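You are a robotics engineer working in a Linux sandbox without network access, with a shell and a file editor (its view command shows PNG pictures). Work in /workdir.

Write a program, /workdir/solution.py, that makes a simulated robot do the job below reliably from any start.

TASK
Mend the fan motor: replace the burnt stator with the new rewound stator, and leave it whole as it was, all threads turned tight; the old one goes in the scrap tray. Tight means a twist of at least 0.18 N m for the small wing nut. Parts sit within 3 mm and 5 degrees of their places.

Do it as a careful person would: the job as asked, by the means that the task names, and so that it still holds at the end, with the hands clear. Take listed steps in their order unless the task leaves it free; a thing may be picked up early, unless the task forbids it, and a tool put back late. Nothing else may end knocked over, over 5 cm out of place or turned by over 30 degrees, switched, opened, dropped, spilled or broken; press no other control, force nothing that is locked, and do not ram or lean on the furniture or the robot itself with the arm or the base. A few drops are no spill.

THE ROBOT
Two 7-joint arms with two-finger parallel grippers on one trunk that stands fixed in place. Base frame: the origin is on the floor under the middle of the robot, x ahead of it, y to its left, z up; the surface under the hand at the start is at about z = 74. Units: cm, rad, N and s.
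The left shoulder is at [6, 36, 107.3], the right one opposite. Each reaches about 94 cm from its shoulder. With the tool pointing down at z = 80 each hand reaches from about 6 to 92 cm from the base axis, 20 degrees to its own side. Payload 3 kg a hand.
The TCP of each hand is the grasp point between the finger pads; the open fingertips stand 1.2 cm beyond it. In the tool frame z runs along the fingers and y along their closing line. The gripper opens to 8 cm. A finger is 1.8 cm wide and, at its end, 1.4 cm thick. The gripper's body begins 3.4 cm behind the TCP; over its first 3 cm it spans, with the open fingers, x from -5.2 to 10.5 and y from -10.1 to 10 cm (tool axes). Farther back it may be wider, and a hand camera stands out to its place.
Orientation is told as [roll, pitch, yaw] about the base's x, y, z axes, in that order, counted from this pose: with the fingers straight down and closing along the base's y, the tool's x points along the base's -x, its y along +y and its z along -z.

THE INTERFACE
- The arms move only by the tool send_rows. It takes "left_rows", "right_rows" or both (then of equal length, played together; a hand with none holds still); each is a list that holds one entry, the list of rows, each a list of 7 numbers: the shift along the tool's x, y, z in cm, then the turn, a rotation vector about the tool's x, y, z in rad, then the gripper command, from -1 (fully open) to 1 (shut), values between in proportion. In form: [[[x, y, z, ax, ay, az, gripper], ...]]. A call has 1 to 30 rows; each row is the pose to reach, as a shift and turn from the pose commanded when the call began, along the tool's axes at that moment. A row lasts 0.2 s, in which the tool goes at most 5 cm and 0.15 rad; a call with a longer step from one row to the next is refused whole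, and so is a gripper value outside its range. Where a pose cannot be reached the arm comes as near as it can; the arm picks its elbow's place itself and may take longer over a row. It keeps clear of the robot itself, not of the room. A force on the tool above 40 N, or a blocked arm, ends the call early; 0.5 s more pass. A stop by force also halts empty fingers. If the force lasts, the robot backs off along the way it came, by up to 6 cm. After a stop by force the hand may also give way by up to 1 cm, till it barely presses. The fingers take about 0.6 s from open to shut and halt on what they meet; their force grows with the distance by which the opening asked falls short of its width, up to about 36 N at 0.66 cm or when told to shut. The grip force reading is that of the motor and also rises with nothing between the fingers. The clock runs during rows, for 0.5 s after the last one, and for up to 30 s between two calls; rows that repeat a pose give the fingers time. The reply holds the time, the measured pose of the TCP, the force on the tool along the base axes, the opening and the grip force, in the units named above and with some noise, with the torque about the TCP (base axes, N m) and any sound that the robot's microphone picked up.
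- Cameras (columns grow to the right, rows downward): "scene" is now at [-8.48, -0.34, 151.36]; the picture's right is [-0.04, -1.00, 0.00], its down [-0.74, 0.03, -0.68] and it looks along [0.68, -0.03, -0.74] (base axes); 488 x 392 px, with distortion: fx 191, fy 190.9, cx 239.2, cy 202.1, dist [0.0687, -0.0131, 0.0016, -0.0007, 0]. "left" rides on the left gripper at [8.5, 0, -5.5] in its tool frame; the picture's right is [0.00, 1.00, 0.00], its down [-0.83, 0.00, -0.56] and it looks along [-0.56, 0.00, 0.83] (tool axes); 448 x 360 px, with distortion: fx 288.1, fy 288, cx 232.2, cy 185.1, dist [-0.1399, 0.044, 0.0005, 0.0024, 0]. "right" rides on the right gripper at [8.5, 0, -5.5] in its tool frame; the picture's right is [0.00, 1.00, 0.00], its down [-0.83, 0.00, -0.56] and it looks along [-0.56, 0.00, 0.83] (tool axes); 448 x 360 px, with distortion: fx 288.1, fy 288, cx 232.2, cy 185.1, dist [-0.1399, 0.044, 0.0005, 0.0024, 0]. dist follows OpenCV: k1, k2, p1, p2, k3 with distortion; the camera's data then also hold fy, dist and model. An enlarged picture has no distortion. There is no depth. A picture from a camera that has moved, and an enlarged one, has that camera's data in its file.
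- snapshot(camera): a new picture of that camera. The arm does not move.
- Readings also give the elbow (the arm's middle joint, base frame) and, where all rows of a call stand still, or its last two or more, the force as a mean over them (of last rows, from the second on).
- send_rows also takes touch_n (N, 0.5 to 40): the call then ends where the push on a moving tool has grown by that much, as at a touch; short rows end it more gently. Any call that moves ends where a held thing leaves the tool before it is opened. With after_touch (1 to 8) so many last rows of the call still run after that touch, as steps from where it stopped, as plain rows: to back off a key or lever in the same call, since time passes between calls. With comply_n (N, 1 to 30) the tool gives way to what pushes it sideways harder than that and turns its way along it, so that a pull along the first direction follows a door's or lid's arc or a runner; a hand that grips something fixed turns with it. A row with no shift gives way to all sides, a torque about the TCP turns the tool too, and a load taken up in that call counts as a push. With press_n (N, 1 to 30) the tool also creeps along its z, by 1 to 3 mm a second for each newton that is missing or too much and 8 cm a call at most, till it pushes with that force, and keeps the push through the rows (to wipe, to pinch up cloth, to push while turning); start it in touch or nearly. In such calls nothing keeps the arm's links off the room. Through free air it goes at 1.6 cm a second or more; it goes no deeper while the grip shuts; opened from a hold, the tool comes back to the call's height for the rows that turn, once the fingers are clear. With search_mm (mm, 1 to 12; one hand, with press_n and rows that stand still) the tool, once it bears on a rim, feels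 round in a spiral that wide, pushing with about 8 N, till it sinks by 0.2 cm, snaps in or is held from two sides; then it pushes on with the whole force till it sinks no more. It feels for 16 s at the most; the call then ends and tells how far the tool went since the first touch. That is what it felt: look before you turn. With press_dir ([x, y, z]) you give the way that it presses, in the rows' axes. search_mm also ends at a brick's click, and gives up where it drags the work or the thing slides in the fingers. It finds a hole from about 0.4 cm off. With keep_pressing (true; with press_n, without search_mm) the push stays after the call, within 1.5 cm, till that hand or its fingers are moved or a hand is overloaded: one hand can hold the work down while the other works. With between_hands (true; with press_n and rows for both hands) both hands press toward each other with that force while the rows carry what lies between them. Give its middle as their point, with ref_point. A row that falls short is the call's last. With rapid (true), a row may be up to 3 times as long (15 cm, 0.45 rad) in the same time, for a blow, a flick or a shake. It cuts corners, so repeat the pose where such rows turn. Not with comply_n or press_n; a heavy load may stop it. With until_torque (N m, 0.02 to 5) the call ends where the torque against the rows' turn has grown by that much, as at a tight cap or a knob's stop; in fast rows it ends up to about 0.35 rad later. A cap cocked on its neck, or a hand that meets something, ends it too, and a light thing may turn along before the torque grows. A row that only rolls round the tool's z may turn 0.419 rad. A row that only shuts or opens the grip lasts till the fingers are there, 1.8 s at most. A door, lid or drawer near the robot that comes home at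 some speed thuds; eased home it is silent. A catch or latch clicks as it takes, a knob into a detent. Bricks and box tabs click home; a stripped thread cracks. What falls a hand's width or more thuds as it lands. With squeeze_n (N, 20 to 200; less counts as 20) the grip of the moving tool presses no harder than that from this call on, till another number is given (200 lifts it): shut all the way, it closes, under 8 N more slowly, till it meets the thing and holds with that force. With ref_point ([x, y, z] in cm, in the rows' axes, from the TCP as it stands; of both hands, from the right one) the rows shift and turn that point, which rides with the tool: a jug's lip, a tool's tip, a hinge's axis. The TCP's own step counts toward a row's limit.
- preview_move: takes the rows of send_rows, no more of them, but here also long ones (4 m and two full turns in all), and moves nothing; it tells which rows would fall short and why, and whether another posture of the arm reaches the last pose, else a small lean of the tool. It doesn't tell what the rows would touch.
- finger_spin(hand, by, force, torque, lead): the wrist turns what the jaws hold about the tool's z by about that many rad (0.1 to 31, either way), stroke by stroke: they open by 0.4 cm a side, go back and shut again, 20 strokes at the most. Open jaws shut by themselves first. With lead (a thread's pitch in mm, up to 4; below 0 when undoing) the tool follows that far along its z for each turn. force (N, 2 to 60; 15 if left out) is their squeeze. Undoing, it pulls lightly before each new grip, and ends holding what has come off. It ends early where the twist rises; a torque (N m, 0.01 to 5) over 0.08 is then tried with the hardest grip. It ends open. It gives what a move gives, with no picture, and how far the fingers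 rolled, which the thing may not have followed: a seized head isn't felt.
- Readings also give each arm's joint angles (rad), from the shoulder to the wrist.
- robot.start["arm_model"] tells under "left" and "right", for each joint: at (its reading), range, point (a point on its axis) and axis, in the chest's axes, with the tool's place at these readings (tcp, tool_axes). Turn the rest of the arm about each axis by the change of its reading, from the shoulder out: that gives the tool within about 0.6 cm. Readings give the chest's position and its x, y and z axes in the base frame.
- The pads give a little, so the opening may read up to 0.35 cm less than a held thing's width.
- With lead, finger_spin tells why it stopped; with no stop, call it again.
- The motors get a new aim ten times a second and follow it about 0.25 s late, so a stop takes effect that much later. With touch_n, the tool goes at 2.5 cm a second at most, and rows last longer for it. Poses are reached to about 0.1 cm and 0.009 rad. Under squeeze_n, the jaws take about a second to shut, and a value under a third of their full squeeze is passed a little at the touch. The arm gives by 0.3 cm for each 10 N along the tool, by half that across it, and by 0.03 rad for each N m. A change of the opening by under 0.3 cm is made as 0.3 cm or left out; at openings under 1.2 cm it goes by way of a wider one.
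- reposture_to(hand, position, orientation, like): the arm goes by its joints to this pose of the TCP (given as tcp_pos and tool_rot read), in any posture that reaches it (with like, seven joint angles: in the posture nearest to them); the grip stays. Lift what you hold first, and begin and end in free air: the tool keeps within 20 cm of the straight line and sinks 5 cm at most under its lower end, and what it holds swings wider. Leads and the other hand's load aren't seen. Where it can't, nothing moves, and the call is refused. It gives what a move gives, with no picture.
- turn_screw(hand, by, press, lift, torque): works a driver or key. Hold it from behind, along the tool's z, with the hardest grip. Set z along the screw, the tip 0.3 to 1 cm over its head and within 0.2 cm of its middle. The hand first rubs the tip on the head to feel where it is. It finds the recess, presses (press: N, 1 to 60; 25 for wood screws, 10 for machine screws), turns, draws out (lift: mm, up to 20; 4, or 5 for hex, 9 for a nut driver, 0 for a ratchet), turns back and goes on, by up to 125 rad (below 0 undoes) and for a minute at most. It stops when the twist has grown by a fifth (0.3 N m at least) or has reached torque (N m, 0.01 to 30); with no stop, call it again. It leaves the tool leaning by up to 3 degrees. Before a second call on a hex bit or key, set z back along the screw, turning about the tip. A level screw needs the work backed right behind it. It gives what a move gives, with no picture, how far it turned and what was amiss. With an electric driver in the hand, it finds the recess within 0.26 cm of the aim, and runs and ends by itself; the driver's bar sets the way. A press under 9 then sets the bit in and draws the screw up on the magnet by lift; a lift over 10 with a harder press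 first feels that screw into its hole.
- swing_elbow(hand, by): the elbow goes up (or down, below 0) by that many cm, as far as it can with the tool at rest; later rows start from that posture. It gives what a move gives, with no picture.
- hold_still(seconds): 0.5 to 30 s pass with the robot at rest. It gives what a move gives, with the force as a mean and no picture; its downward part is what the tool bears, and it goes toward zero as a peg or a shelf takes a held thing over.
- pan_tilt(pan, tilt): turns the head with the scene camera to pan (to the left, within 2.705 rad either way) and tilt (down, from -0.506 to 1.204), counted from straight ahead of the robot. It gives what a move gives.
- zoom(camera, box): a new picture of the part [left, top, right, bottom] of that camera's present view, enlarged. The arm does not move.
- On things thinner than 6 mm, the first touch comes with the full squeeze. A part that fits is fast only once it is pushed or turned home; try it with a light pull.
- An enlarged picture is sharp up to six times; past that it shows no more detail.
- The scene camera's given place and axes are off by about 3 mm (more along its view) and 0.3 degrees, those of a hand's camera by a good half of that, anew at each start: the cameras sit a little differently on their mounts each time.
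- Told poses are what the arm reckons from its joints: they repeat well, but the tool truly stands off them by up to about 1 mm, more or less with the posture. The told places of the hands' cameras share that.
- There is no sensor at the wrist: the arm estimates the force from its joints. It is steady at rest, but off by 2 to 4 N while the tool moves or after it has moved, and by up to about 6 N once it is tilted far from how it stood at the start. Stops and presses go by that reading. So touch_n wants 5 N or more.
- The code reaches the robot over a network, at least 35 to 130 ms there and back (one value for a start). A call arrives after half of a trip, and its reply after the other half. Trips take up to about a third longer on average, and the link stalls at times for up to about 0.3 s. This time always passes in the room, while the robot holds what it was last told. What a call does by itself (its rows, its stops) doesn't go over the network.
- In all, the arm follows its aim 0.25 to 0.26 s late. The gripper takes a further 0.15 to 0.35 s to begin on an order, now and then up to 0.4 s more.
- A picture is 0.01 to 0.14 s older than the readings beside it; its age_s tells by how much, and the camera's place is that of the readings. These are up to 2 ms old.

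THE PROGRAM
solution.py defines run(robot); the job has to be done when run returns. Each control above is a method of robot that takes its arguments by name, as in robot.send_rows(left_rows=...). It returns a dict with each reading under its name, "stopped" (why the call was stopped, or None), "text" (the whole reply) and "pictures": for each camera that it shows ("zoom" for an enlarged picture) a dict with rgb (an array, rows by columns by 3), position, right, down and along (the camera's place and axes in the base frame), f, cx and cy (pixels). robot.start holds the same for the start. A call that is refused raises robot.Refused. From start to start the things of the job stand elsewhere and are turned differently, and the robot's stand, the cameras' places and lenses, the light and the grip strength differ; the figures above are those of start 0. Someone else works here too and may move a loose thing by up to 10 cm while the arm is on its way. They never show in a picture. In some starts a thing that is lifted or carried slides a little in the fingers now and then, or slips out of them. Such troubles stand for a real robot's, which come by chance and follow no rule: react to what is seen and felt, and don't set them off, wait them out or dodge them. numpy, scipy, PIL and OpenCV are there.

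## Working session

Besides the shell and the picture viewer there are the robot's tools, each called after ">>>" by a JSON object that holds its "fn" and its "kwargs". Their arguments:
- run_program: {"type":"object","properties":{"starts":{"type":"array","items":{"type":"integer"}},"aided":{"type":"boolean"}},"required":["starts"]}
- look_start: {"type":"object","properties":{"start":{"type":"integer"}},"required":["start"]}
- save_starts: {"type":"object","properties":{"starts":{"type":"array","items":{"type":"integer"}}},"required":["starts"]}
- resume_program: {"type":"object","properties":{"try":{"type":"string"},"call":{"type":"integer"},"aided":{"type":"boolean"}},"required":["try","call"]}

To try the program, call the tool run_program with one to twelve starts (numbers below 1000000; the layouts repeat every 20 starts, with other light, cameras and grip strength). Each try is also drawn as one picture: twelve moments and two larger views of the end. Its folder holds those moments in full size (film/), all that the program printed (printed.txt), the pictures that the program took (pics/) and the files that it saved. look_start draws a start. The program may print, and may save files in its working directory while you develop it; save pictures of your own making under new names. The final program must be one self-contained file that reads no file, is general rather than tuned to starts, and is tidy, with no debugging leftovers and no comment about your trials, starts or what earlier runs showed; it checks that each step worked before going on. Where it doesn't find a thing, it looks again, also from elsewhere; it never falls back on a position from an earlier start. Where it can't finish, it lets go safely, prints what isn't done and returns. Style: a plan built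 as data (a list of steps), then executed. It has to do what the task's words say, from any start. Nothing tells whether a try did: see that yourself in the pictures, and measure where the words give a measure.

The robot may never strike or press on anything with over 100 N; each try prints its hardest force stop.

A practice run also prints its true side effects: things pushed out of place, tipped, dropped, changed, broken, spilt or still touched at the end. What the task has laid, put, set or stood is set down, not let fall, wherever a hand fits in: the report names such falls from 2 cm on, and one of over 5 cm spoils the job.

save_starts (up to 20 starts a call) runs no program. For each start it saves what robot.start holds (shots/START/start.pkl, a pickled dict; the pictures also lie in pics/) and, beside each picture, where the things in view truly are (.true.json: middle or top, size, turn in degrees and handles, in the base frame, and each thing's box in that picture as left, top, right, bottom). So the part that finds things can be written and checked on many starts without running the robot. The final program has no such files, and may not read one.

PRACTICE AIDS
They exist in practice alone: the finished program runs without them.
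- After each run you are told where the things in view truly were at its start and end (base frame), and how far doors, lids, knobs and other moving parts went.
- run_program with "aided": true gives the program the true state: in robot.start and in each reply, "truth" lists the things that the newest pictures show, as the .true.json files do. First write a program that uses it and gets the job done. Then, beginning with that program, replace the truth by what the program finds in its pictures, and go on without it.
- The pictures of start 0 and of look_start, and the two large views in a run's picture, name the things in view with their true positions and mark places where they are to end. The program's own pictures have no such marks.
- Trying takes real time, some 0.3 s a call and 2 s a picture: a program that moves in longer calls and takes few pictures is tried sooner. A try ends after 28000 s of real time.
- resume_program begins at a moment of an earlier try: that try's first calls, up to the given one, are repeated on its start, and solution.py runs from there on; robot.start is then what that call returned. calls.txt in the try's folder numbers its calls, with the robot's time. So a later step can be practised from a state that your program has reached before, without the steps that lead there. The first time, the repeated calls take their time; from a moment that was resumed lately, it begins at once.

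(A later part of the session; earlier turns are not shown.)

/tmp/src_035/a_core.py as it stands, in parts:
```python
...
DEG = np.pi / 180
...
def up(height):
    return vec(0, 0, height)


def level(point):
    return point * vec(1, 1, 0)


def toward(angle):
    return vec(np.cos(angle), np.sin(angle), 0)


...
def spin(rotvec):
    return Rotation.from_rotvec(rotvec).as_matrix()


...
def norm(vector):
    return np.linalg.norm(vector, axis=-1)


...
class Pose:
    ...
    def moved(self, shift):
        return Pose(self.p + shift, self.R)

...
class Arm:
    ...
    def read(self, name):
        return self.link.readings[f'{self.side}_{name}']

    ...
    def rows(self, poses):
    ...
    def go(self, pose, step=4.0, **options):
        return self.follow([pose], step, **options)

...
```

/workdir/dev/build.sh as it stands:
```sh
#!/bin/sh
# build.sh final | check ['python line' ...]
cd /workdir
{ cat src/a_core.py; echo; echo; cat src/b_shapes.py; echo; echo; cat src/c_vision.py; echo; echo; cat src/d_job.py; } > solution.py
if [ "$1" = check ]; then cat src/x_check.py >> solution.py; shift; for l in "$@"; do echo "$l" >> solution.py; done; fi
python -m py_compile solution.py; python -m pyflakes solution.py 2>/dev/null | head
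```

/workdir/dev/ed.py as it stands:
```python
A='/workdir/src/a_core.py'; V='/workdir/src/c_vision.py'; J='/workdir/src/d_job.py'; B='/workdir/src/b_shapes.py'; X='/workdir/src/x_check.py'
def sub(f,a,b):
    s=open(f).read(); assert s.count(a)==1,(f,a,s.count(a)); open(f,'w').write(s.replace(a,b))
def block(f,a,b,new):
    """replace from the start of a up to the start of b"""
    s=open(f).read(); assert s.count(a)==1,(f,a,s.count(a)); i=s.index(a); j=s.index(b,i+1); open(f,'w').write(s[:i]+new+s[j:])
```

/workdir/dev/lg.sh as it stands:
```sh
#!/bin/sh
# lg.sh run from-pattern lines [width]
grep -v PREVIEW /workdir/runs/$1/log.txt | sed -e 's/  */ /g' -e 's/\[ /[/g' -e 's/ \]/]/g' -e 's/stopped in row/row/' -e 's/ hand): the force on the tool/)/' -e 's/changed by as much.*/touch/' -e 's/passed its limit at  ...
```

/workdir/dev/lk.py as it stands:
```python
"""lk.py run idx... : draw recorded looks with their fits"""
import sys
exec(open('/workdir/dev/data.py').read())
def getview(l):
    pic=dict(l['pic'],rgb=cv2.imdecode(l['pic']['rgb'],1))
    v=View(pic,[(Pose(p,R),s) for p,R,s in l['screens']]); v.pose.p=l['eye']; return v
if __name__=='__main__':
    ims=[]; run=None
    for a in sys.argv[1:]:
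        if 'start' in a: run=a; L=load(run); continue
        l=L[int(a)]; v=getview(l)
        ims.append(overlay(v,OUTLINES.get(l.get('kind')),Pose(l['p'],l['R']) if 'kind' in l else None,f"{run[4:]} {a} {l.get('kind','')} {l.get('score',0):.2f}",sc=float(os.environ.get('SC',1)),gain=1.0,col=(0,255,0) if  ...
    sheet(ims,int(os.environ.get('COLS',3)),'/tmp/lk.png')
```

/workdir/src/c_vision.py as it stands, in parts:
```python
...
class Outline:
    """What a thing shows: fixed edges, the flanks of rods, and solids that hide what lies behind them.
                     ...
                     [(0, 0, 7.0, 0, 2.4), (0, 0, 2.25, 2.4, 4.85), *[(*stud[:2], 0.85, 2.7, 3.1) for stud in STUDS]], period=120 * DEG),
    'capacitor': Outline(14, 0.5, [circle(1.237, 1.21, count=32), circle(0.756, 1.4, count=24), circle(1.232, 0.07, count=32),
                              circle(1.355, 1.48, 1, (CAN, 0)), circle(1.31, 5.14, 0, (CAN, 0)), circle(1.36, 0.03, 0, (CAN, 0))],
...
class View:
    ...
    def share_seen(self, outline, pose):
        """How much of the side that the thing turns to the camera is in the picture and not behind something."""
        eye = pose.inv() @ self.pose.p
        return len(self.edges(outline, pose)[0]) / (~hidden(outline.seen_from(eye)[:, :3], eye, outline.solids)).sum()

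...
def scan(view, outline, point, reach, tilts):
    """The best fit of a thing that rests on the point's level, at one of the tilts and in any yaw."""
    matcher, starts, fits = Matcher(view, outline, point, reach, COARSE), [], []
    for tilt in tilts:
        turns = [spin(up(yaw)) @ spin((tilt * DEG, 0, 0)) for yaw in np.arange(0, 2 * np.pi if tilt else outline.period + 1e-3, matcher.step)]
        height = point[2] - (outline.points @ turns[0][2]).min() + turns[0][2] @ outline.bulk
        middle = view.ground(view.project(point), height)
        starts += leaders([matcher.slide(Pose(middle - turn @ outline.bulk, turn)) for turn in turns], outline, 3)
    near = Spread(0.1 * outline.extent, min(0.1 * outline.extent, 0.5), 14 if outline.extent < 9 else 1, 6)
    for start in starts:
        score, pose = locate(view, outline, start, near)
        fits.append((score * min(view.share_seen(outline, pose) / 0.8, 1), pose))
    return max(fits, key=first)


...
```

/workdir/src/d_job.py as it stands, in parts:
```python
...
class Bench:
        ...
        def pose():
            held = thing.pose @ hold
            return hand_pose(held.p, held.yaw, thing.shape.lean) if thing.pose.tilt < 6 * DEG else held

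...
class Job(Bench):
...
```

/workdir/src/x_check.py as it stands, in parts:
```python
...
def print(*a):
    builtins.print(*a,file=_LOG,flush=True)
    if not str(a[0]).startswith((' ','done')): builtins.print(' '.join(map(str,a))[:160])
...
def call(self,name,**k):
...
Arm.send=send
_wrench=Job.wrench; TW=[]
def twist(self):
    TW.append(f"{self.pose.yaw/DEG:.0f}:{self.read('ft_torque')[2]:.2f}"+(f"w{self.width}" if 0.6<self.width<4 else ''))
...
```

View /tmp/lk.png

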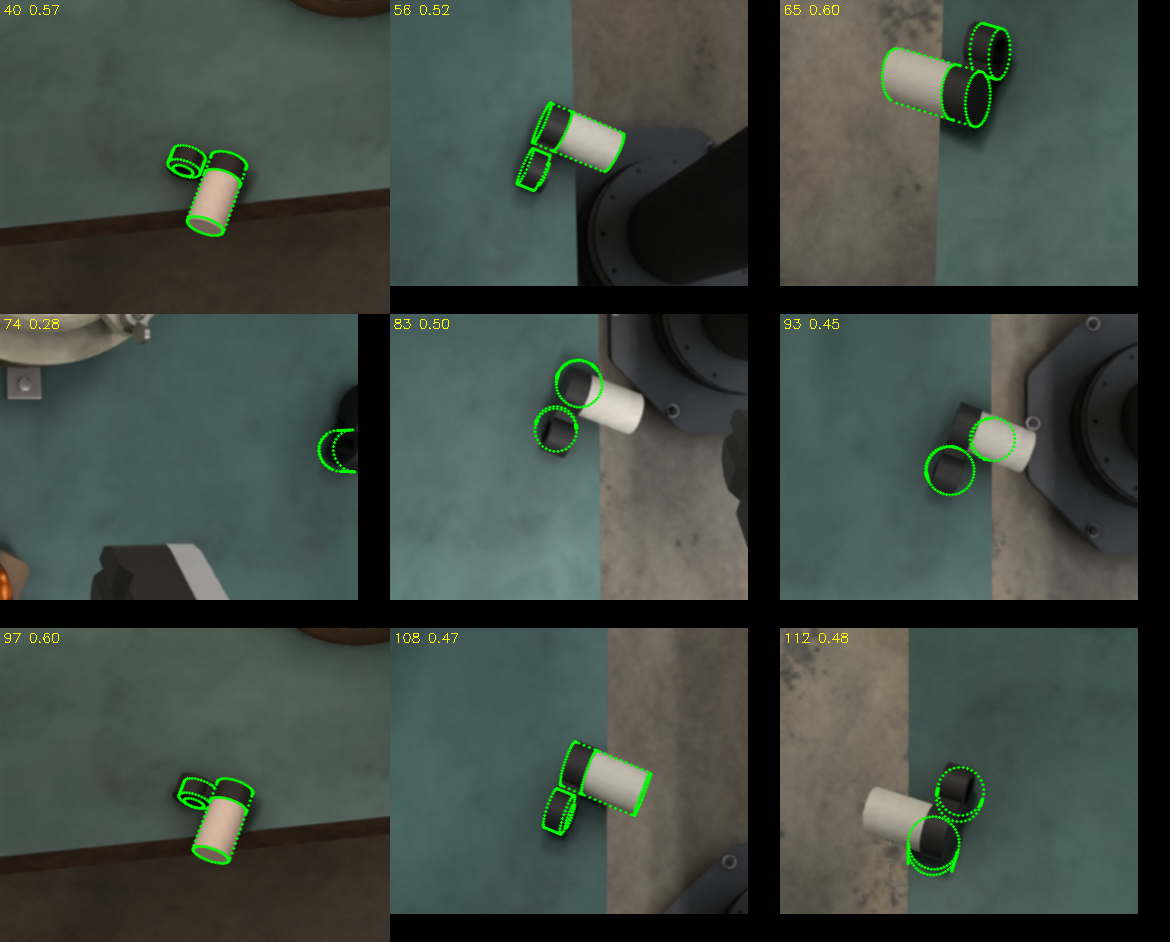

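```bash
cd /workdir && cat > /tmp/e.py <<'E'
exec(open('/workdir/dev/ed.py').read())
sub(V,"'capacitor': Outline(14, 0.5,","'capacitor': Outline(14, 0.46,") if "'capacitor': Outline(14, 0.5," in open(V).read() else None
sub(V,"""        fits.append((score * min(view.share_seen(outline, pose) / 0.8, 1), pose))
""","""        unlikely = 0.06 * (pose.tilt > 150 * DEG)
        fits.append((score * min(view.share_seen(outline, pose) / 0.8, 1) - unlikely, pose))
""")
sub(X,"""_wrench=Job.wrench; TW=[]
""","""import os,re,zlib
RNG=np.random.default_rng(zlib.crc32(os.getcwd().encode()+str(time.time()).encode())); DROPPED={}
_send2=Arm.send
def send(self,poses,**o):
    t=self.load
    if t and not o and t.kind in INJECT and t.name not in DROPPED and len(poses)>=3 and norm(level(poses[-1].p-self.pose.p))>4:
        DROPPED[t.name]=1
        if RNG.random()<INJECT[t.kind]:
            k=int(RNG.integers(0,len(poses)-1)); tilt=RNG.choice([0,0,25,35])*DEG if t.kind in('nut','capacitor') else 0
            if tilt:
                axis=toward(RNG.uniform(0,7)); _send2(self,poses[:k+1]); at=self.pose
                self.go(Pose(at.p+up(5),spin(tilt*axis)@at.R),slack=9); rows=self.rows([self.pose]*4); k=0
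            else: rows=self.rows(poses+[poses[-1]]*3)
            for r in rows[f'{self.side}_rows'][0][k:]: r[6]=1-min(self.load_width+1.0,8)/4
            self.link.call('send_rows',**rows); print('INJECTED',t.name,'tilt',round(tilt/DEG),'row',k,'of',len(poses),self.pose.p)
            if tilt: self.load=None; self.go(at.moved(up(5)),slack=9); self.load=t
            return _send2(self,[self.pose]*5)
    return _send2(self,poses,**o)
Arm.send=send
_wrench=Job.wrench; TW=[]
""")
E
python /tmp/e.py; grep -n "'capacitor': Outline" src/*.py; sh dev/build.sh check "STOP=15" "LIMIT=1500" "INJECT={'capacitor':0.8,'nut':0.6,'ring':0.5,'bearing':0.5}"
```

```text
src/c_vision.py:84:    'capacitor': Outline(14, 0.46, [circle(1.237, 1.21, count=32), circle(0.756, 1.4, count=24), circle(1.232, 0.07, count=32),
```

>>> {"fn": "run_program", "kwargs": {"starts": [60,61,62,63,64,65,66,67,68,69,70,71], "aided": true}}

```text
start 60: the program ran to its end; ended at 995 s after 620 calls; force stops 0; side effects: none; picture: runs/036_start60/film.png
truly, at the start (base frame, cm): rewound stator middle [66.0, 24.3, 81.7], turned -101.0 degrees; top cover middle [49.4, -5.0, 81.7], turned -90.0 degrees; clip-on capacitor middle [47.6, -6.5, 86.8], turned -120.0 degrees; small wing nut middle [56.5, -5.0, 83.4], turned -90.0 degrees; small wing nut middle [44.5, 1.9, 83.4], turned -90.0 degrees; small wing nut middle [44.5, -11.9, 83.4], turned -90.0 degrees; burnt stator middle [48.5, -5.0, 82.8], turned -90.0 degrees; scrap top [53.5, -37.0, 74.4], turned -90.0 degrees; stator rest block middle [66.0, 24.3, 75.3], turned -101.0 degrees; scrap tray middle [53.5, -37.0, 75.5], turned -90.0 degrees; motor housing middle [48.5, -5.0, 80.0], turned -90.0 degrees; motor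 leaflet middle [75.1, -11.3, 87.3], turned -85.0 degrees
truly, at the end (base frame, cm): rewound stator middle [66.0, 24.3, 81.7], turned -101.0 degrees; upper bearing middle [38.0, 8.9, 74.5], turned -108.0 degrees; thrust ring middle [40.8, -49.9, 74.3], turned -83.0 degrees; top cover middle [41.8, 45.5, 76.5], turned -89.0 degrees; small wing nut middle [57.5, -21.8, 74.9], turned 60.0 degrees; small wing nut middle [40.8, -24.3, 74.9], turned 121.0 degrees; burnt stator middle [48.5, -4.9, 82.8], turned 177.0 degrees; scrap top [53.5, -37.0, 74.4], turned -90.0 degrees; motor housing middle [48.5, -4.9, 80.0], turned -89.0 degrees; scrap tray middle [53.5, -37.0, 75.5], turned -90.0 degrees; stator rest block middle [66.0, 24.3, 75.3], turned -101.0 degrees; motor leaflet middle [75.1, -11.3, 87.3], turned -85.0 degrees
take off capacitor: the capacitor slipped in the fingers
INJECTED second nut tilt 35 row 0 of 9 [47.76  7.37 91.19]
unscrew second nut: the second nut slipped in the fingers
unscrew second nut: the second nut does not lie ready to be taken
unscrew second nut: the second nut does not lie ready to be taken
INJECTED thrust ring tilt 0 row 14 of 24 [ 40.78 -49.79  78.56]
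take off thrust ring: the thrust ring slipped in the fingers
INJECTED bearing tilt 0 row 11 of 21 [ 37.81 -41.57  77.27]
pull off bearing: the bearing slipped in the fingers
pull off bearing: the left arm fell short by 1.2 cm and 0 degrees

start 61: the program ran to its end; ended at 656 s after 436 calls; force stops 0; side effects: none; picture: runs/036_start61/film.png
truly, at the start (base frame, cm): rewound stator middle [40.8, 31.5, 79.8], turned -179.0 degrees; top cover middle [49.4, 10.0, 81.7], turned -90.0 degrees; clip-on capacitor middle [47.6, 8.5, 86.8], turned -120.0 degrees; small wing nut middle [56.5, 10.0, 83.4], turned -90.0 degrees; small wing nut middle [44.5, 16.9, 83.4], turned -90.0 degrees; small wing nut middle [44.5, 3.1, 83.4], turned -90.0 degrees; burnt stator middle [48.5, 10.0, 82.8], turned -90.0 degrees; scrap top [53.5, -22.0, 74.4], turned -90.0 degrees; scrap tray middle [53.5, -22.0, 75.5], turned -90.0 degrees; motor housing middle [48.5, 10.0, 80.0], turned -90.0 degrees; stator rest block middle [53.5, 40.0, 75.3], turned -90.0 degrees; motor leaflet middle [79.1, 0.7, 87.3], turned -99.0 degrees
truly, at the end (base frame, cm): rewound stator middle [40.8, 31.5, 79.8], turned -179.0 degrees; upper bearing middle [74.4, 34.2, 74.5], turned -78.0 degrees; thrust ring middle [38.1, -30.2, 74.3], turned -85.0 degrees; top cover middle [47.3, 59.5, 76.5], turned -88.0 degrees; clip-on capacitor middle [62.3, 21.0, 76.6], turned -115.0 degrees; small wing nut middle [40.8, 45.5, 74.9], turned 57.0 degrees; small wing nut middle [52.1, 28.6, 74.9], turned -160.0 degrees; small wing nut middle [40.7, -7.7, 74.9], turned 179.0 degrees; burnt stator middle [48.3, 9.9, 82.8], turned 52.0 degrees; scrap top [53.5, -22.0, 74.4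], turned -90.0 degrees; stator rest block middle [53.5, 40.0, 75.3], turned -90.0 degrees; motor leaflet middle [79.1, 0.7, 87.3], turned -99.0 degrees; motor housing middle [48.3, 9.9, 80.0], turned -89.0 degrees; scrap tray middle [53.5, -22.0, 75.5], turned -90.0 degrees
INJECTED third nut tilt 0 row 1 of 8 [40.67 -7.81 81.34]
unscrew third nut: the third nut slipped in the fingers
INJECTED second nut tilt 0 row 4 of 9 [51.97 28.67 79.1 ]
unscrew second nut: the second nut slipped in the fingers

start 62: the program ran to its end; ended at 831 s after 669 calls; force stops 1, the hardest at 40 N; side effects: none; picture: runs/036_start62/film.png
truly, at the start (base frame, cm): rewound stator middle [46.8, 30.9, 81.7], turned -105.0 degrees; top cover middle [54.5, 5.0, 81.7], turned -90.0 degrees; clip-on capacitor middle [52.6, 3.5, 86.8], turned -120.0 degrees; small wing nut middle [61.5, 5.0, 83.4], turned -90.0 degrees; small wing nut middle [49.5, 11.9, 83.4], turned -90.0 degrees; small wing nut middle [49.5, -1.9, 83.4], turned -90.0 degrees; burnt stator middle [53.5, 5.0, 82.8], turned -90.0 degrees; scrap top [58.5, -27.0, 74.4], turned -90.0 degrees; scrap tray middle [58.5, -27.0, 75.5], turned -90.0 degrees; stator rest block middle [46.8, 30.9, 75.3], turned -105.0 degrees; motor housing middle [53.5, 5.0, 80.0], turned -90.0 degrees; motor leaflet middle [82.8, 8.6, 87.3], turned -95.0 degrees
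truly, at the end (base frame, cm): rewound stator middle [46.8, 30.9, 81.7], turned -105.0 degrees; upper bearing middle [49.8, -7.3, 74.5], turned -66.0 degrees; top cover middle [61.3, 48.2, 76.5], turned -89.0 degrees; clip-on capacitor middle [63.2, 21.4, 76.6], turned -90.0 degrees; small wing nut middle [63.1, 34.3, 74.9], turned 58.0 degrees; small wing nut middle [46.2, 51.0, 74.9], turned 90.0 degrees; small wing nut middle [43.5, -13.4, 74.9], turned -179.0 degrees; burnt stator middle [53.6, 4.9, 82.8], turned 2.0 degrees; motor housing middle [53.5, 4.9, 80.0], turned -89.0 degrees; scrap tray middle [58.5, -27.0, 75.5], turned -90.0 degrees; stator rest block middle [46.8, 30.9, 75.3], turned -105.0 degrees; motor leaflet middle [82.8, 8.6, 87.3], turned -95.0 degrees
INJECTED third nut tilt 35 row 0 of 8 [ 47.16 -10.54  88.86]
unscrew third nut: the third nut slipped in the fingers
INJECTED first nut tilt 0 row 14 of 16 [63.14 34.18 77.61]
unscrew first nut: the first nut slipped in the fingers
INJECTED second nut tilt 25 row 0 of 19 [47.08 40.55 93.47]
unscrew second nut: the second nut slipped in the fingers
unscrew second nut: the left arm stopped: stopped in row 8 (left hand): the force on the tool passed its limit at 40 N (the readings are from 
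unscrew second nut: the second nut slipped in the fingers
take off cover: the cover slipped in the fingers
take off cover: the cover slipped in the fingers
INJECTED bearing tilt 0 row 6 of 18 [ 43.38 -24.48  77.52]
pull off bearing: the bearing slipped in the fingers
pull off bearing: there is no room to set the bearing down
pull off bearing: there is no room to set the bearing down
pull off bearing: there is no room to set the bearing down
pull off bearing: there is no room to set the bearing down
pull off bearing: there is no room to set the bearing down
pull off bearing: there is no room to set the bearing down
free hands: there is no room to set the bearing down
clear hands: the right arm fell short by 22.1 cm and 121 degrees
Not done: pull off bearing

start 63: the program ran to its end; ended at 673 s after 399 calls; force stops 0; side effects: none; picture: runs/036_start63/film.png
truly, at the start (base frame, cm): rewound stator middle [61.0, 21.8, 81.7], turned -83.0 degrees; top cover middle [59.4, -5.0, 81.7], turned -90.0 degrees; clip-on capacitor middle [57.6, -6.5, 86.8], turned -120.0 degrees; small wing nut middle [66.5, -5.0, 83.4], turned -90.0 degrees; small wing nut middle [54.5, 1.9, 83.4], turned -90.0 degrees; small wing nut middle [54.5, -11.9, 83.4], turned -90.0 degrees; burnt stator middle [58.5, -5.0, 82.8], turned -90.0 degrees; scrap top [63.5, -37.0, 74.4], turned -90.0 degrees; stator rest block middle [61.0, 21.8, 75.3], turned -83.0 degrees; motor housing middle [58.5, -5.0, 80.0], turned -90.0 degrees; scrap tray middle [63.5, -37.0, 75.5], turned -90.0 degrees
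truly, at the end (base frame, cm): 
INJECTED capacitor tilt 0 row 7 of 13 [46.45  8.72 84.24]
take off capacitor: the capacitor slipped in the fingers
INJECTED first nut tilt 0 row 1 of 9 [ 71.37 -18.99  80.34]
unscrew first nut: the first nut slipped in the fingers
unscrew first nut: the first nut does not lie ready to be taken
unscrew first nut: the first nut does not lie ready to be taken
unscrew first nut: the first nut does not lie ready to be taken
unscrew first nut: the first nut does not lie ready to be taken
unscrew first nut: the first nut does not lie ready to be taken
unscrew first nut: the first nut does not lie ready to be taken
Not done: unscrew first nut

start 64: the program ran to its end; ended at 1038 s after 360 calls; force stops 0; side effects: fm capacitor on the floor; picture: runs/036_start64/film.png
truly, at the start (base frame, cm): rewound stator middle [78.7, 34.1, 81.7], turned -83.0 degrees; top cover middle [64.4, 5.0, 81.7], turned -90.0 degrees; clip-on capacitor middle [62.6, 3.5, 86.8], turned -120.0 degrees; small wing nut middle [71.5, 5.0, 83.4], turned -90.0 degrees; small wing nut middle [59.5, 11.9, 83.4], turned -90.0 degrees; small wing nut middle [59.5, -1.9, 83.4], turned -90.0 degrees; burnt stator middle [63.5, 5.0, 82.8], turned -90.0 degrees; scrap top [68.5, -27.0, 74.4], turned -90.0 degrees; scrap tray middle [68.5, -27.0, 75.5], turned -90.0 degrees; motor housing middle [63.5, 5.0, 80.0], turned -90.0 degrees; motor leaflet middle [91.1, -4.5, 87.3], turned -89.0 degrees
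truly, at the end (base frame, cm): rewound stator middle [78.7, 34.1, 81.7], turned -83.0 degrees; top cover middle [64.4, 5.0, 81.7], turned -90.0 degrees; clip-on capacitor middle [97.7, -39.0, 1.3], turned 76.0 degrees; small wing nut middle [71.5, 5.0, 83.4], turned -90.0 degrees; small wing nut middle [59.5, 11.9, 83.4], turned -90.0 degrees; small wing nut middle [59.5, -1.9, 83.4], turned -90.0 degrees; burnt stator middle [63.5, 5.0, 82.8], turned -90.0 degrees; scrap top [68.5, -27.0, 74.4], turned -90.0 degrees; scrap tray middle [68.5, -27.0, 75.5], turned -90.0 degrees
INJECTED capacitor tilt 0 row 1 of 13 [54.81 22.69 84.27]
take off capacitor: the capacitor slipped in the fingers
take off capacitor: the capacitor is not to be seen
take off capacitor: the capacitor is not to be seen
take off capacitor: the capacitor is not to be seen
take off capacitor: the capacitor is not to be seen
take off capacitor: the capacitor is not to be seen
take off capacitor: the capacitor is not to be seen
Not done: take off capacitor

start 65: the program ran to its end; ended at 78 s after 63 calls; force stops 0; side effects: none; picture: runs/036_start65/film.png
truly, at the start (base frame, cm): rewound stator middle [65.4, 18.7, 81.7], turned -115.0 degrees; top cover middle [59.4, -5.0, 81.7], turned -90.0 degrees; clip-on capacitor middle [57.6, -6.5, 86.8], turned -120.0 degrees; small wing nut middle [66.5, -5.0, 83.4], turned -90.0 degrees; small wing nut middle [54.5, 1.9, 83.4], turned -90.0 degrees; small wing nut middle [54.5, -11.9, 83.4], turned -90.0 degrees; burnt stator middle [58.5, -5.0, 82.8], turned -90.0 degrees; scrap top [63.5, -37.0, 74.4], turned -90.0 degrees; stator rest block middle [65.4, 18.7, 75.3], turned -115.0 degrees; motor housing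 middle [58.5, -5.0, 80.0], turned -90.0 degrees; motor leaflet middle [89.0, -1.2, 87.3], turned -102.0 degrees; scrap tray middle [63.5, -37.0, 75.5], turned -90.0 degrees
truly, at the end (base frame, cm): rewound stator middle [65.4, 18.7, 81.7], turned -115.0 degrees; top cover middle [59.4, -5.0, 81.7], turned -90.0 degrees; clip-on capacitor middle [57.6, -6.5, 86.8], turned -120.0 degrees; small wing nut middle [66.5, -5.0, 83.4], turned -90.0 degrees; small wing nut middle [54.5, 1.9, 83.4], turned -90.0 degrees; small wing nut middle [54.5, -11.9, 83.4], turned -90.0 degrees; burnt stator middle [58.5, -5.0, 82.8], turned -90.0 degrees; scrap top [63.5, -37.0, 74.4], turned -90.0 degrees; scrap tray middle [63.5, -37.0, 75.5], turned -90.0 degrees; stator rest block middle [65.4, 18.7, 75.3], turned -115.0 degrees
note turn capacitor: no hand has room to move the capacitor
note turn capacitor: no hand has room to move the capacitor
note turn capacitor: no hand has room to move the capacitor
note turn capacitor: no hand has room to move the capacitor
note turn capacitor: no hand has room to move the capacitor
note turn capacitor: no hand has room to move the capacitor
note turn capacitor: no hand has room to move the capacitor
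Not done: note turn capacitor

start 66: the program ran to its end; ended at 204 s after 112 calls; force stops 1, the hardest at 40 N; side effects: fm capacitor is still touched; picture: runs/036_start66/film.png
truly, at the start (base frame, cm): rewound stator middle [45.7, 20.1, 79.8], turned 13.0 degrees; top cover middle [54.4, 0.0, 81.7], turned -90.0 degrees; clip-on capacitor middle [52.6, -1.5, 86.8], turned -120.0 degrees; small wing nut middle [61.5, 0.0, 83.4], turned -90.0 degrees; small wing nut middle [49.5, -6.9, 83.4], turned -90.0 degrees; burnt stator middle [53.5, 0.0, 82.8], turned -90.0 degrees; scrap top [58.5, -32.0, 74.4], turned -90.0 degrees; stator rest block middle [58.5, 30.0, 75.3], turned -90.0 degrees; scrap tray middle [58.5, -32.0, 75.5], turned -90.0 degrees; motor leaflet middle [79.9, 1.8, 87.3], turned -86.0 degrees; motor housing middle [53.5, 0.0, 80.0], turned -90.0 degrees
truly, at the end (base frame, cm): rewound stator middle [45.7, 20.1, 79.8], turned 13.0 degrees; top cover middle [54.4, 0.0, 81.7], turned -90.0 degrees; clip-on capacitor middle [41.3, 38.7, 103.3], turned 89.0 degrees; burnt stator middle [53.5, 0.0, 82.8], turned -90.0 degrees; scrap top [58.5, -32.0, 74.4], turned -90.0 degrees; stator rest block middle [58.5, 30.0, 75.3], turned -90.0 degrees; scrap tray middle [58.5, -32.0, 75.5], turned -90.0 degrees
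INJECTED capacitor tilt 0 row 16 of 19 [43.6  31.25 86.53]
take off capacitor: the capacitor slipped in the fingers
take off capacitor: the left arm stopped: stopped in row 18 (left hand): the arm was blocked (hand on something outside); the commanded pose i
take off capacitor: the left arm stopped: stopped in row 3 (left hand): the arm was blocked (hand on something outside); the commanded pose is
take off capacitor: the left arm stopped: stopped in row 4 (left hand): the arm was blocked (hand on something outside); the commanded pose is
take off capacitor: the left arm stopped: stopped in row 4 (left hand): the arm was blocked (hand on something outside); the commanded pose is
take off capacitor: the left arm stopped: stopped in row 4 (left hand): the arm was blocked (hand on something outside); the commanded pose is
take off capacitor: the left arm stopped: stopped in row 4 (left hand): the arm was blocked (hand on something outside); the commanded pose is
free hands: the left arm stopped: stopped in row 4 (left hand): the force on the tool passed its limit at 40 N (the readings are from 
lower loads: the left arm stopped: stopped in row 2 (left hand): the arm was blocked (hand on something outside); the commanded pose is
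Not done: take off capacitor

start 67: the program ran to its end; ended at 842 s after 517 calls; force stops 0; side effects: none; picture: runs/036_start67/film.png
truly, at the start (base frame, cm): rewound stator middle [57.3, 24.8, 81.7], turned -98.0 degrees; top cover middle [64.4, 5.0, 81.7], turned -90.0 degrees; clip-on capacitor middle [62.6, 3.5, 86.8], turned -120.0 degrees; small wing nut middle [71.5, 5.0, 83.4], turned -90.0 degrees; small wing nut middle [59.5, 11.9, 83.4], turned -90.0 degrees; small wing nut middle [59.5, -1.9, 83.4], turned -90.0 degrees; burnt stator middle [63.5, 5.0, 82.8], turned -90.0 degrees; scrap top [68.5, -27.0, 74.4], turned -90.0 degrees; stator rest block middle [57.3, 24.8, 75.3], turned -98.0 degrees; motor housing middle [63.5, 5.0, 80.0], turned -90.0 degrees; scrap tray middle [68.5, -27.0, 75.5], turned -90.0 degrees
truly, at the end (base frame, cm): rewound stator middle [57.3, 24.8, 81.7], turned -98.0 degrees; top cover middle [64.4, 5.0, 81.7], turned -90.0 degrees; clip-on capacitor middle [76.9, 24.6, 76.6], turned -97.0 degrees; small wing nut middle [74.0, 40.6, 74.7], turned 41.0 degrees; small wing nut middle [59.4, 11.9, 83.4], turned 29.0 degrees; small wing nut middle [54.9, -13.5, 74.9], turned 164.0 degrees; burnt stator middle [63.5, 5.0, 82.8], turned -90.0 degrees; scrap top [68.5, -27.0, 74.4], turned -90.0 degrees; stator rest block middle [57.3, 24.8, 75.3], turned -98.0 degrees; scrap tray middle [68.5, -27.0, 75.5], turned -90.0 degrees
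INJECTED capacitor tilt 35 row 0 of 13 [72.54 17.27 89.37]
take off capacitor: the capacitor slipped in the fingers
take off capacitor: no hand has room to move the capacitor
INJECTED third nut tilt 25 row 0 of 8 [ 55.87 -10.61  88.91]
unscrew third nut: the third nut slipped in the fingers
INJECTED first nut tilt 25 row 0 of 22 [58.29 34.75 91.85]
unscrew first nut: the first nut slipped in the fingers
unscrew first nut: the fingers missed the first nut
unscrew first nut: the fingers missed the first nut
unscrew first nut: the first nut slipped in the fingers
unscrew first nut: the first nut slipped in the fingers
unscrew first nut: the fingers missed the first nut
unscrew first nut: the fingers missed the first nut
Not done: unscrew first nut

start 68: the program ran to its end; ended at 134 s after 413 calls; force stops 0; side effects: none; picture: runs/036_start68/film.png
truly, at the start (base frame, cm): rewound stator middle [47.3, 26.4, 79.8], turned 179.0 degrees; top cover middle [44.4, 10.0, 81.7], turned -90.0 degrees; clip-on capacitor middle [42.6, 8.5, 86.8], turned -120.0 degrees; small wing nut middle [51.5, 10.0, 83.4], turned -90.0 degrees; small wing nut middle [39.5, 16.9, 83.4], turned -90.0 degrees; burnt stator middle [43.5, 10.0, 82.8], turned -90.0 degrees; scrap top [48.5, -22.0, 74.4], turned -90.0 degrees; stator rest block middle [48.5, 40.0, 75.3], turned -90.0 degrees; motor housing middle [43.5, 10.0, 80.0], turned -90.0 degrees; motor leaflet middle [68.4, 17.3, 87.3], turned -100.0 degrees; scrap tray middle [48.5, -22.0, 75.5], turned -90.0 degrees
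truly, at the end (base frame, cm): rewound stator middle [47.3, 26.4, 79.8], turned 179.0 degrees; top cover middle [44.4, 10.0, 81.7], turned -90.0 degrees; clip-on capacitor middle [29.3, 33.0, 76.6], turned -41.0 degrees; small wing nut middle [51.5, 10.0, 83.4], turned -90.0 degrees; small wing nut middle [39.5, 16.9, 83.4], turned -90.0 degrees; burnt stator middle [43.5, 10.0, 82.8], turned -90.0 degrees; scrap top [48.5, -22.0, 74.4], turned -90.0 degrees; stator rest block middle [48.5, 40.0, 75.3], turned -90.0 degrees; scrap tray middle [48.5, -22.0, 75.5], turned -90.0 degrees; motor housing middle [43.5, 10.0, 80.0], turned -90.0 degrees; motor leaflet middle [68.4, 17.3, 87.3], turned -100.0 degrees
INJECTED capacitor tilt 0 row 12 of 14 [37.75 29.8  83.37]
take off capacitor: the capacitor slipped in the fingers
take off capacitor: no hand has room to set the capacitor right
take off capacitor: no hand has room to set the capacitor right
take off capacitor: no hand has room to set the capacitor right
take off capacitor: no hand has room to set the capacitor right
take off capacitor: no hand has room to set the capacitor right
take off capacitor: no hand has room to set the capacitor right
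Not done: take off capacitor

start 69: the program ran to its end; ended at 160 s after 90 calls; force stops 0; side effects: none; picture: runs/036_start69/film.png
truly, at the start (base frame, cm): rewound stator middle [58.0, 33.1, 81.7], turned -95.0 degrees; top cover middle [59.4, 10.0, 81.7], turned -90.0 degrees; clip-on capacitor middle [57.6, 8.5, 86.8], turned -120.0 degrees; small wing nut middle [66.5, 10.0, 83.4], turned -90.0 degrees; small wing nut middle [54.5, 16.9, 83.4], turned -90.0 degrees; small wing nut middle [54.5, 3.1, 83.4], turned -90.0 degrees; burnt stator middle [58.5, 10.0, 82.8], turned -90.0 degrees; scrap top [63.5, -22.0, 74.4], turned -90.0 degrees; stator rest block middle [58.0, 33.1, 75.3], turned -95.0 degrees; motor housing middle [58.5, 10.0, 80.0], turned -90.0 degrees; scrap tray middle [63.5, -22.0, 75.5], turned -90.0 degrees
truly, at the end (base frame, cm): rewound stator middle [58.0, 33.1, 81.7], turned -95.0 degrees; top cover middle [59.4, 10.0, 81.7], turned -90.0 degrees; clip-on capacitor middle [66.9, -3.1, 75.3], turned -74.0 degrees; small wing nut middle [54.5, 16.9, 83.4], turned -90.0 degrees; small wing nut middle [54.5, 3.1, 83.4], turned -90.0 degrees; burnt stator middle [58.5, 10.0, 82.8], turned -90.0 degrees; scrap top [63.5, -22.1, 74.4], turned -90.0 degrees; stator rest block middle [58.0, 33.1, 75.3], turned -95.0 degrees; scrap tray middle [63.5, -22.1, 75.5], turned -90.0 degrees; motor housing middle [58.5, 10.0, 80.0], turned -90.0 degrees
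INJECTED capacitor tilt 35 row 0 of 13 [52.59 -2.9  93.96]
take off capacitor: the capacitor slipped in the fingers
take off capacitor: no hand has room to set the capacitor right
take off capacitor: no hand has room to set the capacitor right
take off capacitor: no hand has room to set the capacitor right
take off capacitor: no hand has room to set the capacitor right
take off capacitor: no hand has room to set the capacitor right
take off capacitor: no hand has room to set the capacitor right
Not done: take off capacitor

start 70: the program ran to its end; ended at 389 s after 270 calls; force stops 0; side effects: none; picture: runs/036_start70/film.png
truly, at the start (base frame, cm): rewound stator middle [76.2, 29.0, 81.7], turned -108.0 degrees; top cover middle [64.4, 10.0, 81.7], turned -90.0 degrees; clip-on capacitor middle [62.6, 8.5, 86.8], turned -120.0 degrees; small wing nut middle [71.5, 10.0, 83.4], turned -90.0 degrees; small wing nut middle [59.5, 16.9, 83.4], turned -90.0 degrees; small wing nut middle [59.5, 3.1, 83.4], turned -90.0 degrees; burnt stator middle [63.5, 10.0, 82.8], turned -90.0 degrees; scrap top [68.5, -22.0, 74.4], turned -90.0 degrees; motor housing middle [63.5, 10.0, 80.0], turned -90.0 degrees; scrap tray middle [68.5, -22.0, 75.5], turned -90.0 degrees
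truly, at the end (base frame, cm): rewound stator middle [76.2, 29.0, 81.7], turned -108.0 degrees; top cover middle [64.4, 10.0, 81.7], turned -89.0 degrees; clip-on capacitor middle [54.6, 38.2, 76.6], turned -96.0 degrees; small wing nut middle [54.7, 25.8, 74.9], turned 59.0 degrees; small wing nut middle [60.3, 20.4, 74.9], turned 176.0 degrees; small wing nut middle [54.8, -7.9, 74.9], turned 119.0 degrees; burnt stator middle [63.5, 10.0, 82.8], turned -89.0 degrees; scrap top [68.5, -22.0, 74.4], turned -90.0 degrees; scrap tray middle [68.5, -22.0, 75.5], turned -90.0 degrees
INJECTED capacitor tilt 0 row 10 of 14 [54.88 28.45 84.19]
take off capacitor: the capacitor slipped in the fingers
INJECTED second nut tilt 0 row 1 of 15 [65.91 42.56 77.46]
unscrew second nut: the second nut slipped in the fingers
unscrew second nut: no hand has room to set the second nut right
unscrew second nut: no hand has room to set the second nut right
unscrew second nut: no hand has room to set the second nut right
unscrew second nut: no hand has room to set the second nut right
unscrew second nut: no hand has room to set the second nut right
unscrew second nut: no hand has room to set the second nut right
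Not done: unscrew second nut

start 71: the program ran to its end; ended at 1455 s after 440 calls; force stops 0; side effects: none; picture: runs/036_start71/film.png
truly, at the start (base frame, cm): rewound stator middle [69.9, 22.0, 79.8], turned -94.0 degrees; top cover middle [64.5, 5.0, 81.7], turned -90.0 degrees; clip-on capacitor middle [62.6, 3.5, 86.8], turned -120.0 degrees; small wing nut middle [71.5, 5.0, 83.4], turned -90.0 degrees; small wing nut middle [59.5, 11.9, 83.4], turned -90.0 degrees; small wing nut middle [59.5, -1.9, 83.4], turned -90.0 degrees; burnt stator middle [63.5, 5.0, 82.8], turned -90.0 degrees; scrap top [68.5, -27.0, 74.4], turned -90.0 degrees; stator rest block middle [68.5, 35.0, 75.3], turned -90.0 degrees; motor housing middle [63.5, 5.0, 80.0], turned -90.0 degrees; motor leaflet middle [91.4, 10.0, 87.3], turned -80.0 degrees; scrap tray middle [68.5, -27.0, 75.5], turned -90.0 degrees
truly, at the end (base frame, cm): rewound stator middle [69.9, 22.0, 79.8], turned -94.0 degrees; top cover middle [64.5, 5.0, 81.7], turned -90.0 degrees; clip-on capacitor middle [64.2, 18.1, 76.6], turned 138.0 degrees; small wing nut middle [71.5, 5.0, 83.4], turned -90.0 degrees; small wing nut middle [59.5, 11.9, 83.4], turned -90.0 degrees; small wing nut middle [59.5, -1.9, 83.4], turned -90.0 degrees; burnt stator middle [63.5, 5.0, 82.8], turned -90.0 degrees; scrap top [68.5, -27.0, 74.4], turned -90.0 degrees; stator rest block middle [68.5, 35.0, 75.3], turned -90.0 degrees; scrap tray middle [68.5, -27.0, 75.5], turned -90.0 degrees
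survey motor: the capacitor is not seen
INJECTED capacitor tilt 0 row 6 of 12 [54.72 19.91 86.61]
take off capacitor: the capacitor slipped in the fingers
take off capacitor: the capacitor is not to be seen
take off capacitor: the capacitor is not to be seen
take off capacitor: the capacitor is not to be seen
take off capacitor: the capacitor is not to be seen
take off capacitor: the capacitor is not to be seen
take off capacitor: the capacitor is not to be seen
Not done: take off capacitor
```

```bash
cd /workdir; sh dev/lg.sh 036_start65 'table' 14 330; echo; sh dev/lg.sh 036_start63 'INJECTED first' 40; echo; sh dev/lg.sh 036_start71 '#' 22
```

```text
 table 73.9610401642228 {'leaflet': (81, -1, -10), 'tray': (64, -37, 0), 'rewound stator': (65, 19, -25), 'block': (65, 19, 0), 'lump 0': (81, -63, 0), 'lump 1': (86, -64, 0), 'lump 2': (78, -58, 0), 'lump 3': (91, -65, 0), 'lump 4': (77, -67, 0), 'lump 5': (76, 56, 0), 'lump 6': (80, 57, 0), 'lump 7': (95, -66, 0), 'lump 8': (8
 choose capacitor left yaw -164 -> [-9.21 19.61 73.96] yaw -104 0.0s
 #30 56.2 l capacitor ok 0.47 p=[60.17 -7.65 84.24] yaw -179 tilt 0.9 d=[0.36 -0.74 0.14] w=4.61 ERR [0.85 -1.17 0.07] yaw -59.4 tt 2 BAD
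 choose capacitor NO WAY
 choose capacitor NO WAY
 choose capacitor NO WAY
 choose capacitor NO WAY
note turn capacitor: no hand has room to move the capacitor
 choose capacitor NO WAY
 choose capacitor NO WAY
 choose capacitor NO WAY
 choose capacitor NO WAY
note turn capacitor: no hand has room to move the capacitor
 choose capacitor NO WAY

INJECTED first nut tilt 0 row 1 of 9 [71.37 -18.99 80.34]
unscrew first nut: the first nut slipped in the fingers
 #56 301.7 r spot nut ok 0.64 p=[72.02 -12.95 74.02] yaw 96 tilt 9.4 d=[0.02 0.05 0.01] w=7.99
 choose first nut right yaw 7 -> [13.12 -14.04 74.01] yaw 6 0.1s
 #57 308.2 r nut NONE 0.29 p=[72.3 -13.05 74.7] yaw 87 tilt 9.0 d=[0.28 -0.1 0.69] w=4.59
 #59 312.1 r spot nut ok 0.66 p=[71.99 -13.25 74.02] yaw 96 tilt 3.5 d=[-0.01 0.15 0.01] w=7.99
 choose first nut right yaw 6 -> [13.12 -14.04 74.01] yaw 6 0.1s
 #60 321.4 r nut NONE 0.33 p=[71.95 -13.19 75.1] yaw 110 tilt 2.4 d=[-0.04 0.06 1.08] w=4.59
 #62 328.0 r spot nut ok 0.65 p=[71.99 -13.23 74.01] yaw 97 tilt 3.0 d=[-0.01 0.17 0.] w=7.99
 choose first nut right yaw 7 -> [13.12 -14.04 74.01] yaw 7 0.1s
 #63 337.3 r nut NONE 0.33 p=[71.94 -13.18 75.1] yaw 101 tilt 2.3 d=[-0.05 0.05 1.09] w=4.59
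 #65 344.0 r spot nut ok 0.65 p=[72.01 -13.25 74.02] yaw 96 tilt 3.3 d=[0.01 0.15 0.02] w=7.99
 choose first nut right yaw 6 -> [13.12 -14.04 74.01] yaw 6 0.1s
 #66 353.2 r nut NONE 0.31 p=[71.98 -13.19 75.05] yaw 103 tilt 1.7 d=[-0.03 0.06 1.02] w=4.59
 #68 359.8 r spot nut ok 0.65 p=[72. -13.19 74.02] yaw 96 tilt 4.1 d=[0. 0.21 0.01] w=7.99
unscrew first nut: the first nut does not lie ready to be taken
 choose first nut right yaw 6 -> [13.12 -14.04 74.01] yaw 6 0.1s
 #69 368.0 r nut NONE 0.29 p=[72.11 -13.18 74.83] yaw 91 tilt 1.2 d=[0.11 0.01 0.81] w=4.59
 #71 371.7 r spot nut ok 0.65 p=[72. -13.25 74.02] yaw 97 tilt 3.4 d=[0. -0.25 0.01] w=7.99
 choose first nut right yaw 7 -> [13.12 -14.04 74.01] yaw 7 0.1s
 #72 381.0 r nut NONE 0.31 p=[72. -13.21 75.01] yaw 101 tilt 2.2 d=[0. 0.05 0.99] w=4.59
 #74 387.5 r spot nut ok 0.66 p=[72.02 -13.27 74.01] yaw 97 tilt 4.0 d=[0.01 -0.27 0.] w=7.99
 choose first nut right yaw 7 -> [13.12 -14.04 74.01] yaw 7 0.1s
 #75 396.9 r nut NONE 0.31 p=[71.95 -13.19 75.08] yaw 105 tilt 2.6 d=[-0.07 0.08 1.07] w=4.59
 #77 403.4 r spot nut ok 0.66 p=[72.03 -13.25 74.02] yaw 96 tilt 3.8 d=[0.03 0.15 0.01] w=7.99
 choose first nut right yaw 6 -> [13.12 -14.04 74.01] yaw 6 0.1s
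 #78 412.7 r nut NONE 0.31 p=[72.02 -13.21 75.] yaw 113 tilt 2.1 d=[-0. 0.03 0.98] w=4.59
 #80 419.3 r spot nut ok 0.66 p=[72.01 -13.25 74.01] yaw 97 tilt 4.0 d=[0.01 0.15 0.] w=7.99
unscrew first nut: the first nut does not lie ready to be taken
 choose first nut right yaw 7 -> [13.12 -14.04 74.01] yaw 7 0.1s
 #81 430.1 r nut NONE 0.31 p=[71.88 -13.21 75.15] yaw 102 tilt 1.5 d=[-0.14 0.05 1.14] w=4.59
 #83 433.9 r spot nut ok 0.64 p=[72. -13.21 74.01] yaw 97 tilt 3.9 d=[0. 0.19 0.01] w=7.99
 choose first nut right yaw 7 -> [13.12 -14.04 74.01] yaw 7 0.1s
 #84 443.2 r nut NONE 0.31 p=[71.83 -13.2 75.17] yaw 105 tilt 1.9 d=[-0.17 0.01 1.15] w=4.59
 #86 449.9 r spot nut ok 0.64 p=[71.99 -13.2 74.02] yaw 96 tilt 4.2 d=[-0.02 0.2 0.01] w=7.99
 choose first nut right yaw 6 -> [13.12 -14.04 74.01] yaw 6 0.1s
 #87 456.5 r nut NONE 0.31 p=[71.96 -13.2 75.05] yaw 104 tilt 1.9 d=[-0.03 -0. 1.03] w=4.59
 #89 463.0 r spot nut ok 0.65 p=[72. -13.2 74.02] yaw 96 tilt 3.2 d=[-0. 0.2 0.01] w=7.99
 choose first nut right yaw 6 -> [13.12 -14.04 74.01] yaw 6 0.1s
 #90 472.4 r nut NONE 0.32 p=[71.99 -13.22 75.02] yaw 100 tilt 1.9 d=[-0. -0.01 1.] w=4.59

 #3 8.0 s spot leaflet NONE 0.37 p=[64.78 15.12 74.02] yaw -170 tilt 0.3 d=[-3.22 10.11 0.02] 0.5s
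 #4 8.0 s spot leaflet NONE 0.42 p=[86.74 -32.55 74.03] yaw 175 tilt 0.0 d=[15.53 -4.35 0.03] 0.5s
 #5 8.0 s spot leaflet NONE 0.34 p=[39.48 43.02 74.05] yaw 0 tilt 0.2 d=[-30.12 7.61 0.05] 0.4s
 #6 8.0 s spot leaflet ok 0.77 p=[82.43 7.98 74.44] yaw 11 tilt 0.5 d=[-11.98 -10.63 0.44] 0.4s
 #7 8.0 s spot leaflet ok 0.87 p=[82.43 7.69 74.73] yaw 12 tilt 0.8 d=[-16.37 12.68 0.73] 0.4s
done: 1 discover leaflet t=8.0 calls=12
 #9 8.0 s spot cover ok 0.51 p=[63.84 4.52 79.23] yaw 120 tilt 0.6 d=[0.76 -0.07 0.03] 0.6s ERR [-1.14 0.34 0.02] yaw -0.2 tt 0 BAD
 #10 8.0 s spot cover ok 0.47 p=[63.76 4.51 79.3] yaw 0 tilt 0.6 d=[-10.54 1.05 0.1] 0.6s ERR [0.17 -0.47 0.11] yaw 0.2 tt 0 BAD
 #11 8.0 s spot cover NONE 0.23 p=[63.35 18.65 79.35] yaw 73 tilt 9.5 d=[-3.85 -2.02 0.15] 0.8s ERR [-1.04 14.9 -0.] yaw -46.9 tt 0 BAD
 #12 8.0 s spot cover NONE 0.21 p=[64.58 -26.8 79.16] yaw 91 tilt 8.2 d=[-1.5 -0.34 -0.04] 0.7s ERR [0.42 -30.97 -0.03] yaw -29.5 tt 0 BAD
 #13 8.0 s spot cover NONE 0.23 p=[60.71 30.83 79.21] yaw 37 tilt 4.0 d=[-3.87 -2.18 0.01] 0.6s ERR [-2.89 26.45 -0.06] yaw 37.4 tt 0 BAD
 #14 8.0 s spot cover NONE 0.19 p=[74.6 -58.62 79.23] yaw 4 tilt 10.3 d=[4.04 -5.99 0.03] 0.8s ERR [11.37 -63.81 -0.14] yaw 4.1 tt 0 BAD
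 #15 8.0 s spot cover NONE 0.21 p=[73.84 59.67 79.28] yaw 123 tilt 8.5 d=[1.4 2.36 0.08] 0.6s ERR [9.12 55.68 0.04] yaw 3.0 tt 0 BAD
 #16 8.0 s spot cover NONE 0.20 p=[74.7 -58.71 79.16] yaw 112 tilt 9.9 d=[-4.46 -4.21 -0.04] 0.6s ERR [10.24 -63.07 0.05] yaw -8.3 tt 0 BAD
 #17 21.9 l cover ok 0.57 p=[63.55 4.95 79.22] yaw 0 tilt 0.1 d=[-0.29 0.44 0.02] w=8.0 ERR [-0.02 -0.04 0.02] yaw 0.1 tt 0
 #18 21.9 l capacitor NONE 0.36 p=[63.54 4.91 84.33] yaw -175 tilt 0.5 d=[-0.01 -0.05 0.11] w=8.0 ERR [-0.79 1.25 0.14] yaw -54.9 tt 2 BAD
survey motor: the capacitor is not seen
 #20 29.3 s spot cover ok 0.50 p=[63.86 4.51 79.23] yaw -0 tilt 0.7 d=[0.78 -0.07 0.] 0.5s ERR [0.27 -0.47 0.04] yaw -0.0 tt 0 BAD
 #21 29.3 s spot cover ok 0.48 p=[63.79 4.51 79.28] yaw 120 tilt 0.6 d=[-10.52 1.04 0.06] 0.5s ERR [-1.2 0.33 0.07] yaw 0.0 tt 0 BAD
 #22 29.3 s spot cover NONE 0.26 p=[61.94 20.33 79.21] yaw 23 tilt 14.7 d=[-5.26 -0.34 -0.01] 0.6s ERR [-1.32 15.21 -0.13] yaw 23.4 tt 0 BAD
 #23 29.3 s spot cover NONE 0.21 p=[63.15 -28.1 79.22] yaw 93 tilt 1.2 d=[-2.93 -1.64 -0.] 0.7s ERR [-1.36 -32.15 0.01] yaw -26.5 tt 0 BAD
 #24 29.3 s spot cover NONE 0.23 p=[60.71 30.83 79.24] yaw 37 tilt 4.2 d=[-3.88 -2.17 0.02] 0.6s ERR [-2.89 26.47 -0.03] yaw 37.4 tt 0 BAD
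```

```bash
cd /workdir && grep -h PREVIEW runs/036_start65/log.txt | cut -c1-170 | head -8; for s in 60 61 62 63 64 65 66 67 68 69 70 71; do echo $s $(grep -c PREVIEW runs/036_start$s/log.txt); done
```

```text
60 1
61 0
62 116
63 0
64 0
65 0
66 0
67 0
68 336
69 0
70 0
71 0
```

```bash
cd /workdir && grep -h "capacitor" runs/036_start65/log.txt | head -4 | cut -c1-200; n=$(grep -m1 "measure capacitor" runs/036_start65/log.txt | sed 's/ *#\([0-9]*\).*/\1/'); SC=0.8 COLS=3 python dev/lk.py 036_start65 $n 30 036_start71 18 036_start63 56 57 60
```

```text
   #18 22.5 r measure capacitor ok 0.58 p=[59.81 -6.91 84.1 ] yaw -164 tilt 0.5 d=[ 1.39 -1.91 -0.06] 0.7s w=8.0 ERR [ 0.55 -0.88 -0.07] yaw -44.2 truetilt 2 BAD
   choose capacitor left yaw -164 -> [-9.21 19.61 73.96] yaw -104 0.0s
   #30 56.2 l measure capacitor ok 0.47 p=[60.17 -7.65 84.24] yaw -179 tilt 0.9 d=[ 0.36 -0.74  0.14] 0.2s w=4.61 ERR [ 0.85 -1.17  0.07] yaw -59.4 truetilt 2 BAD
   choose capacitor NO WAY
```

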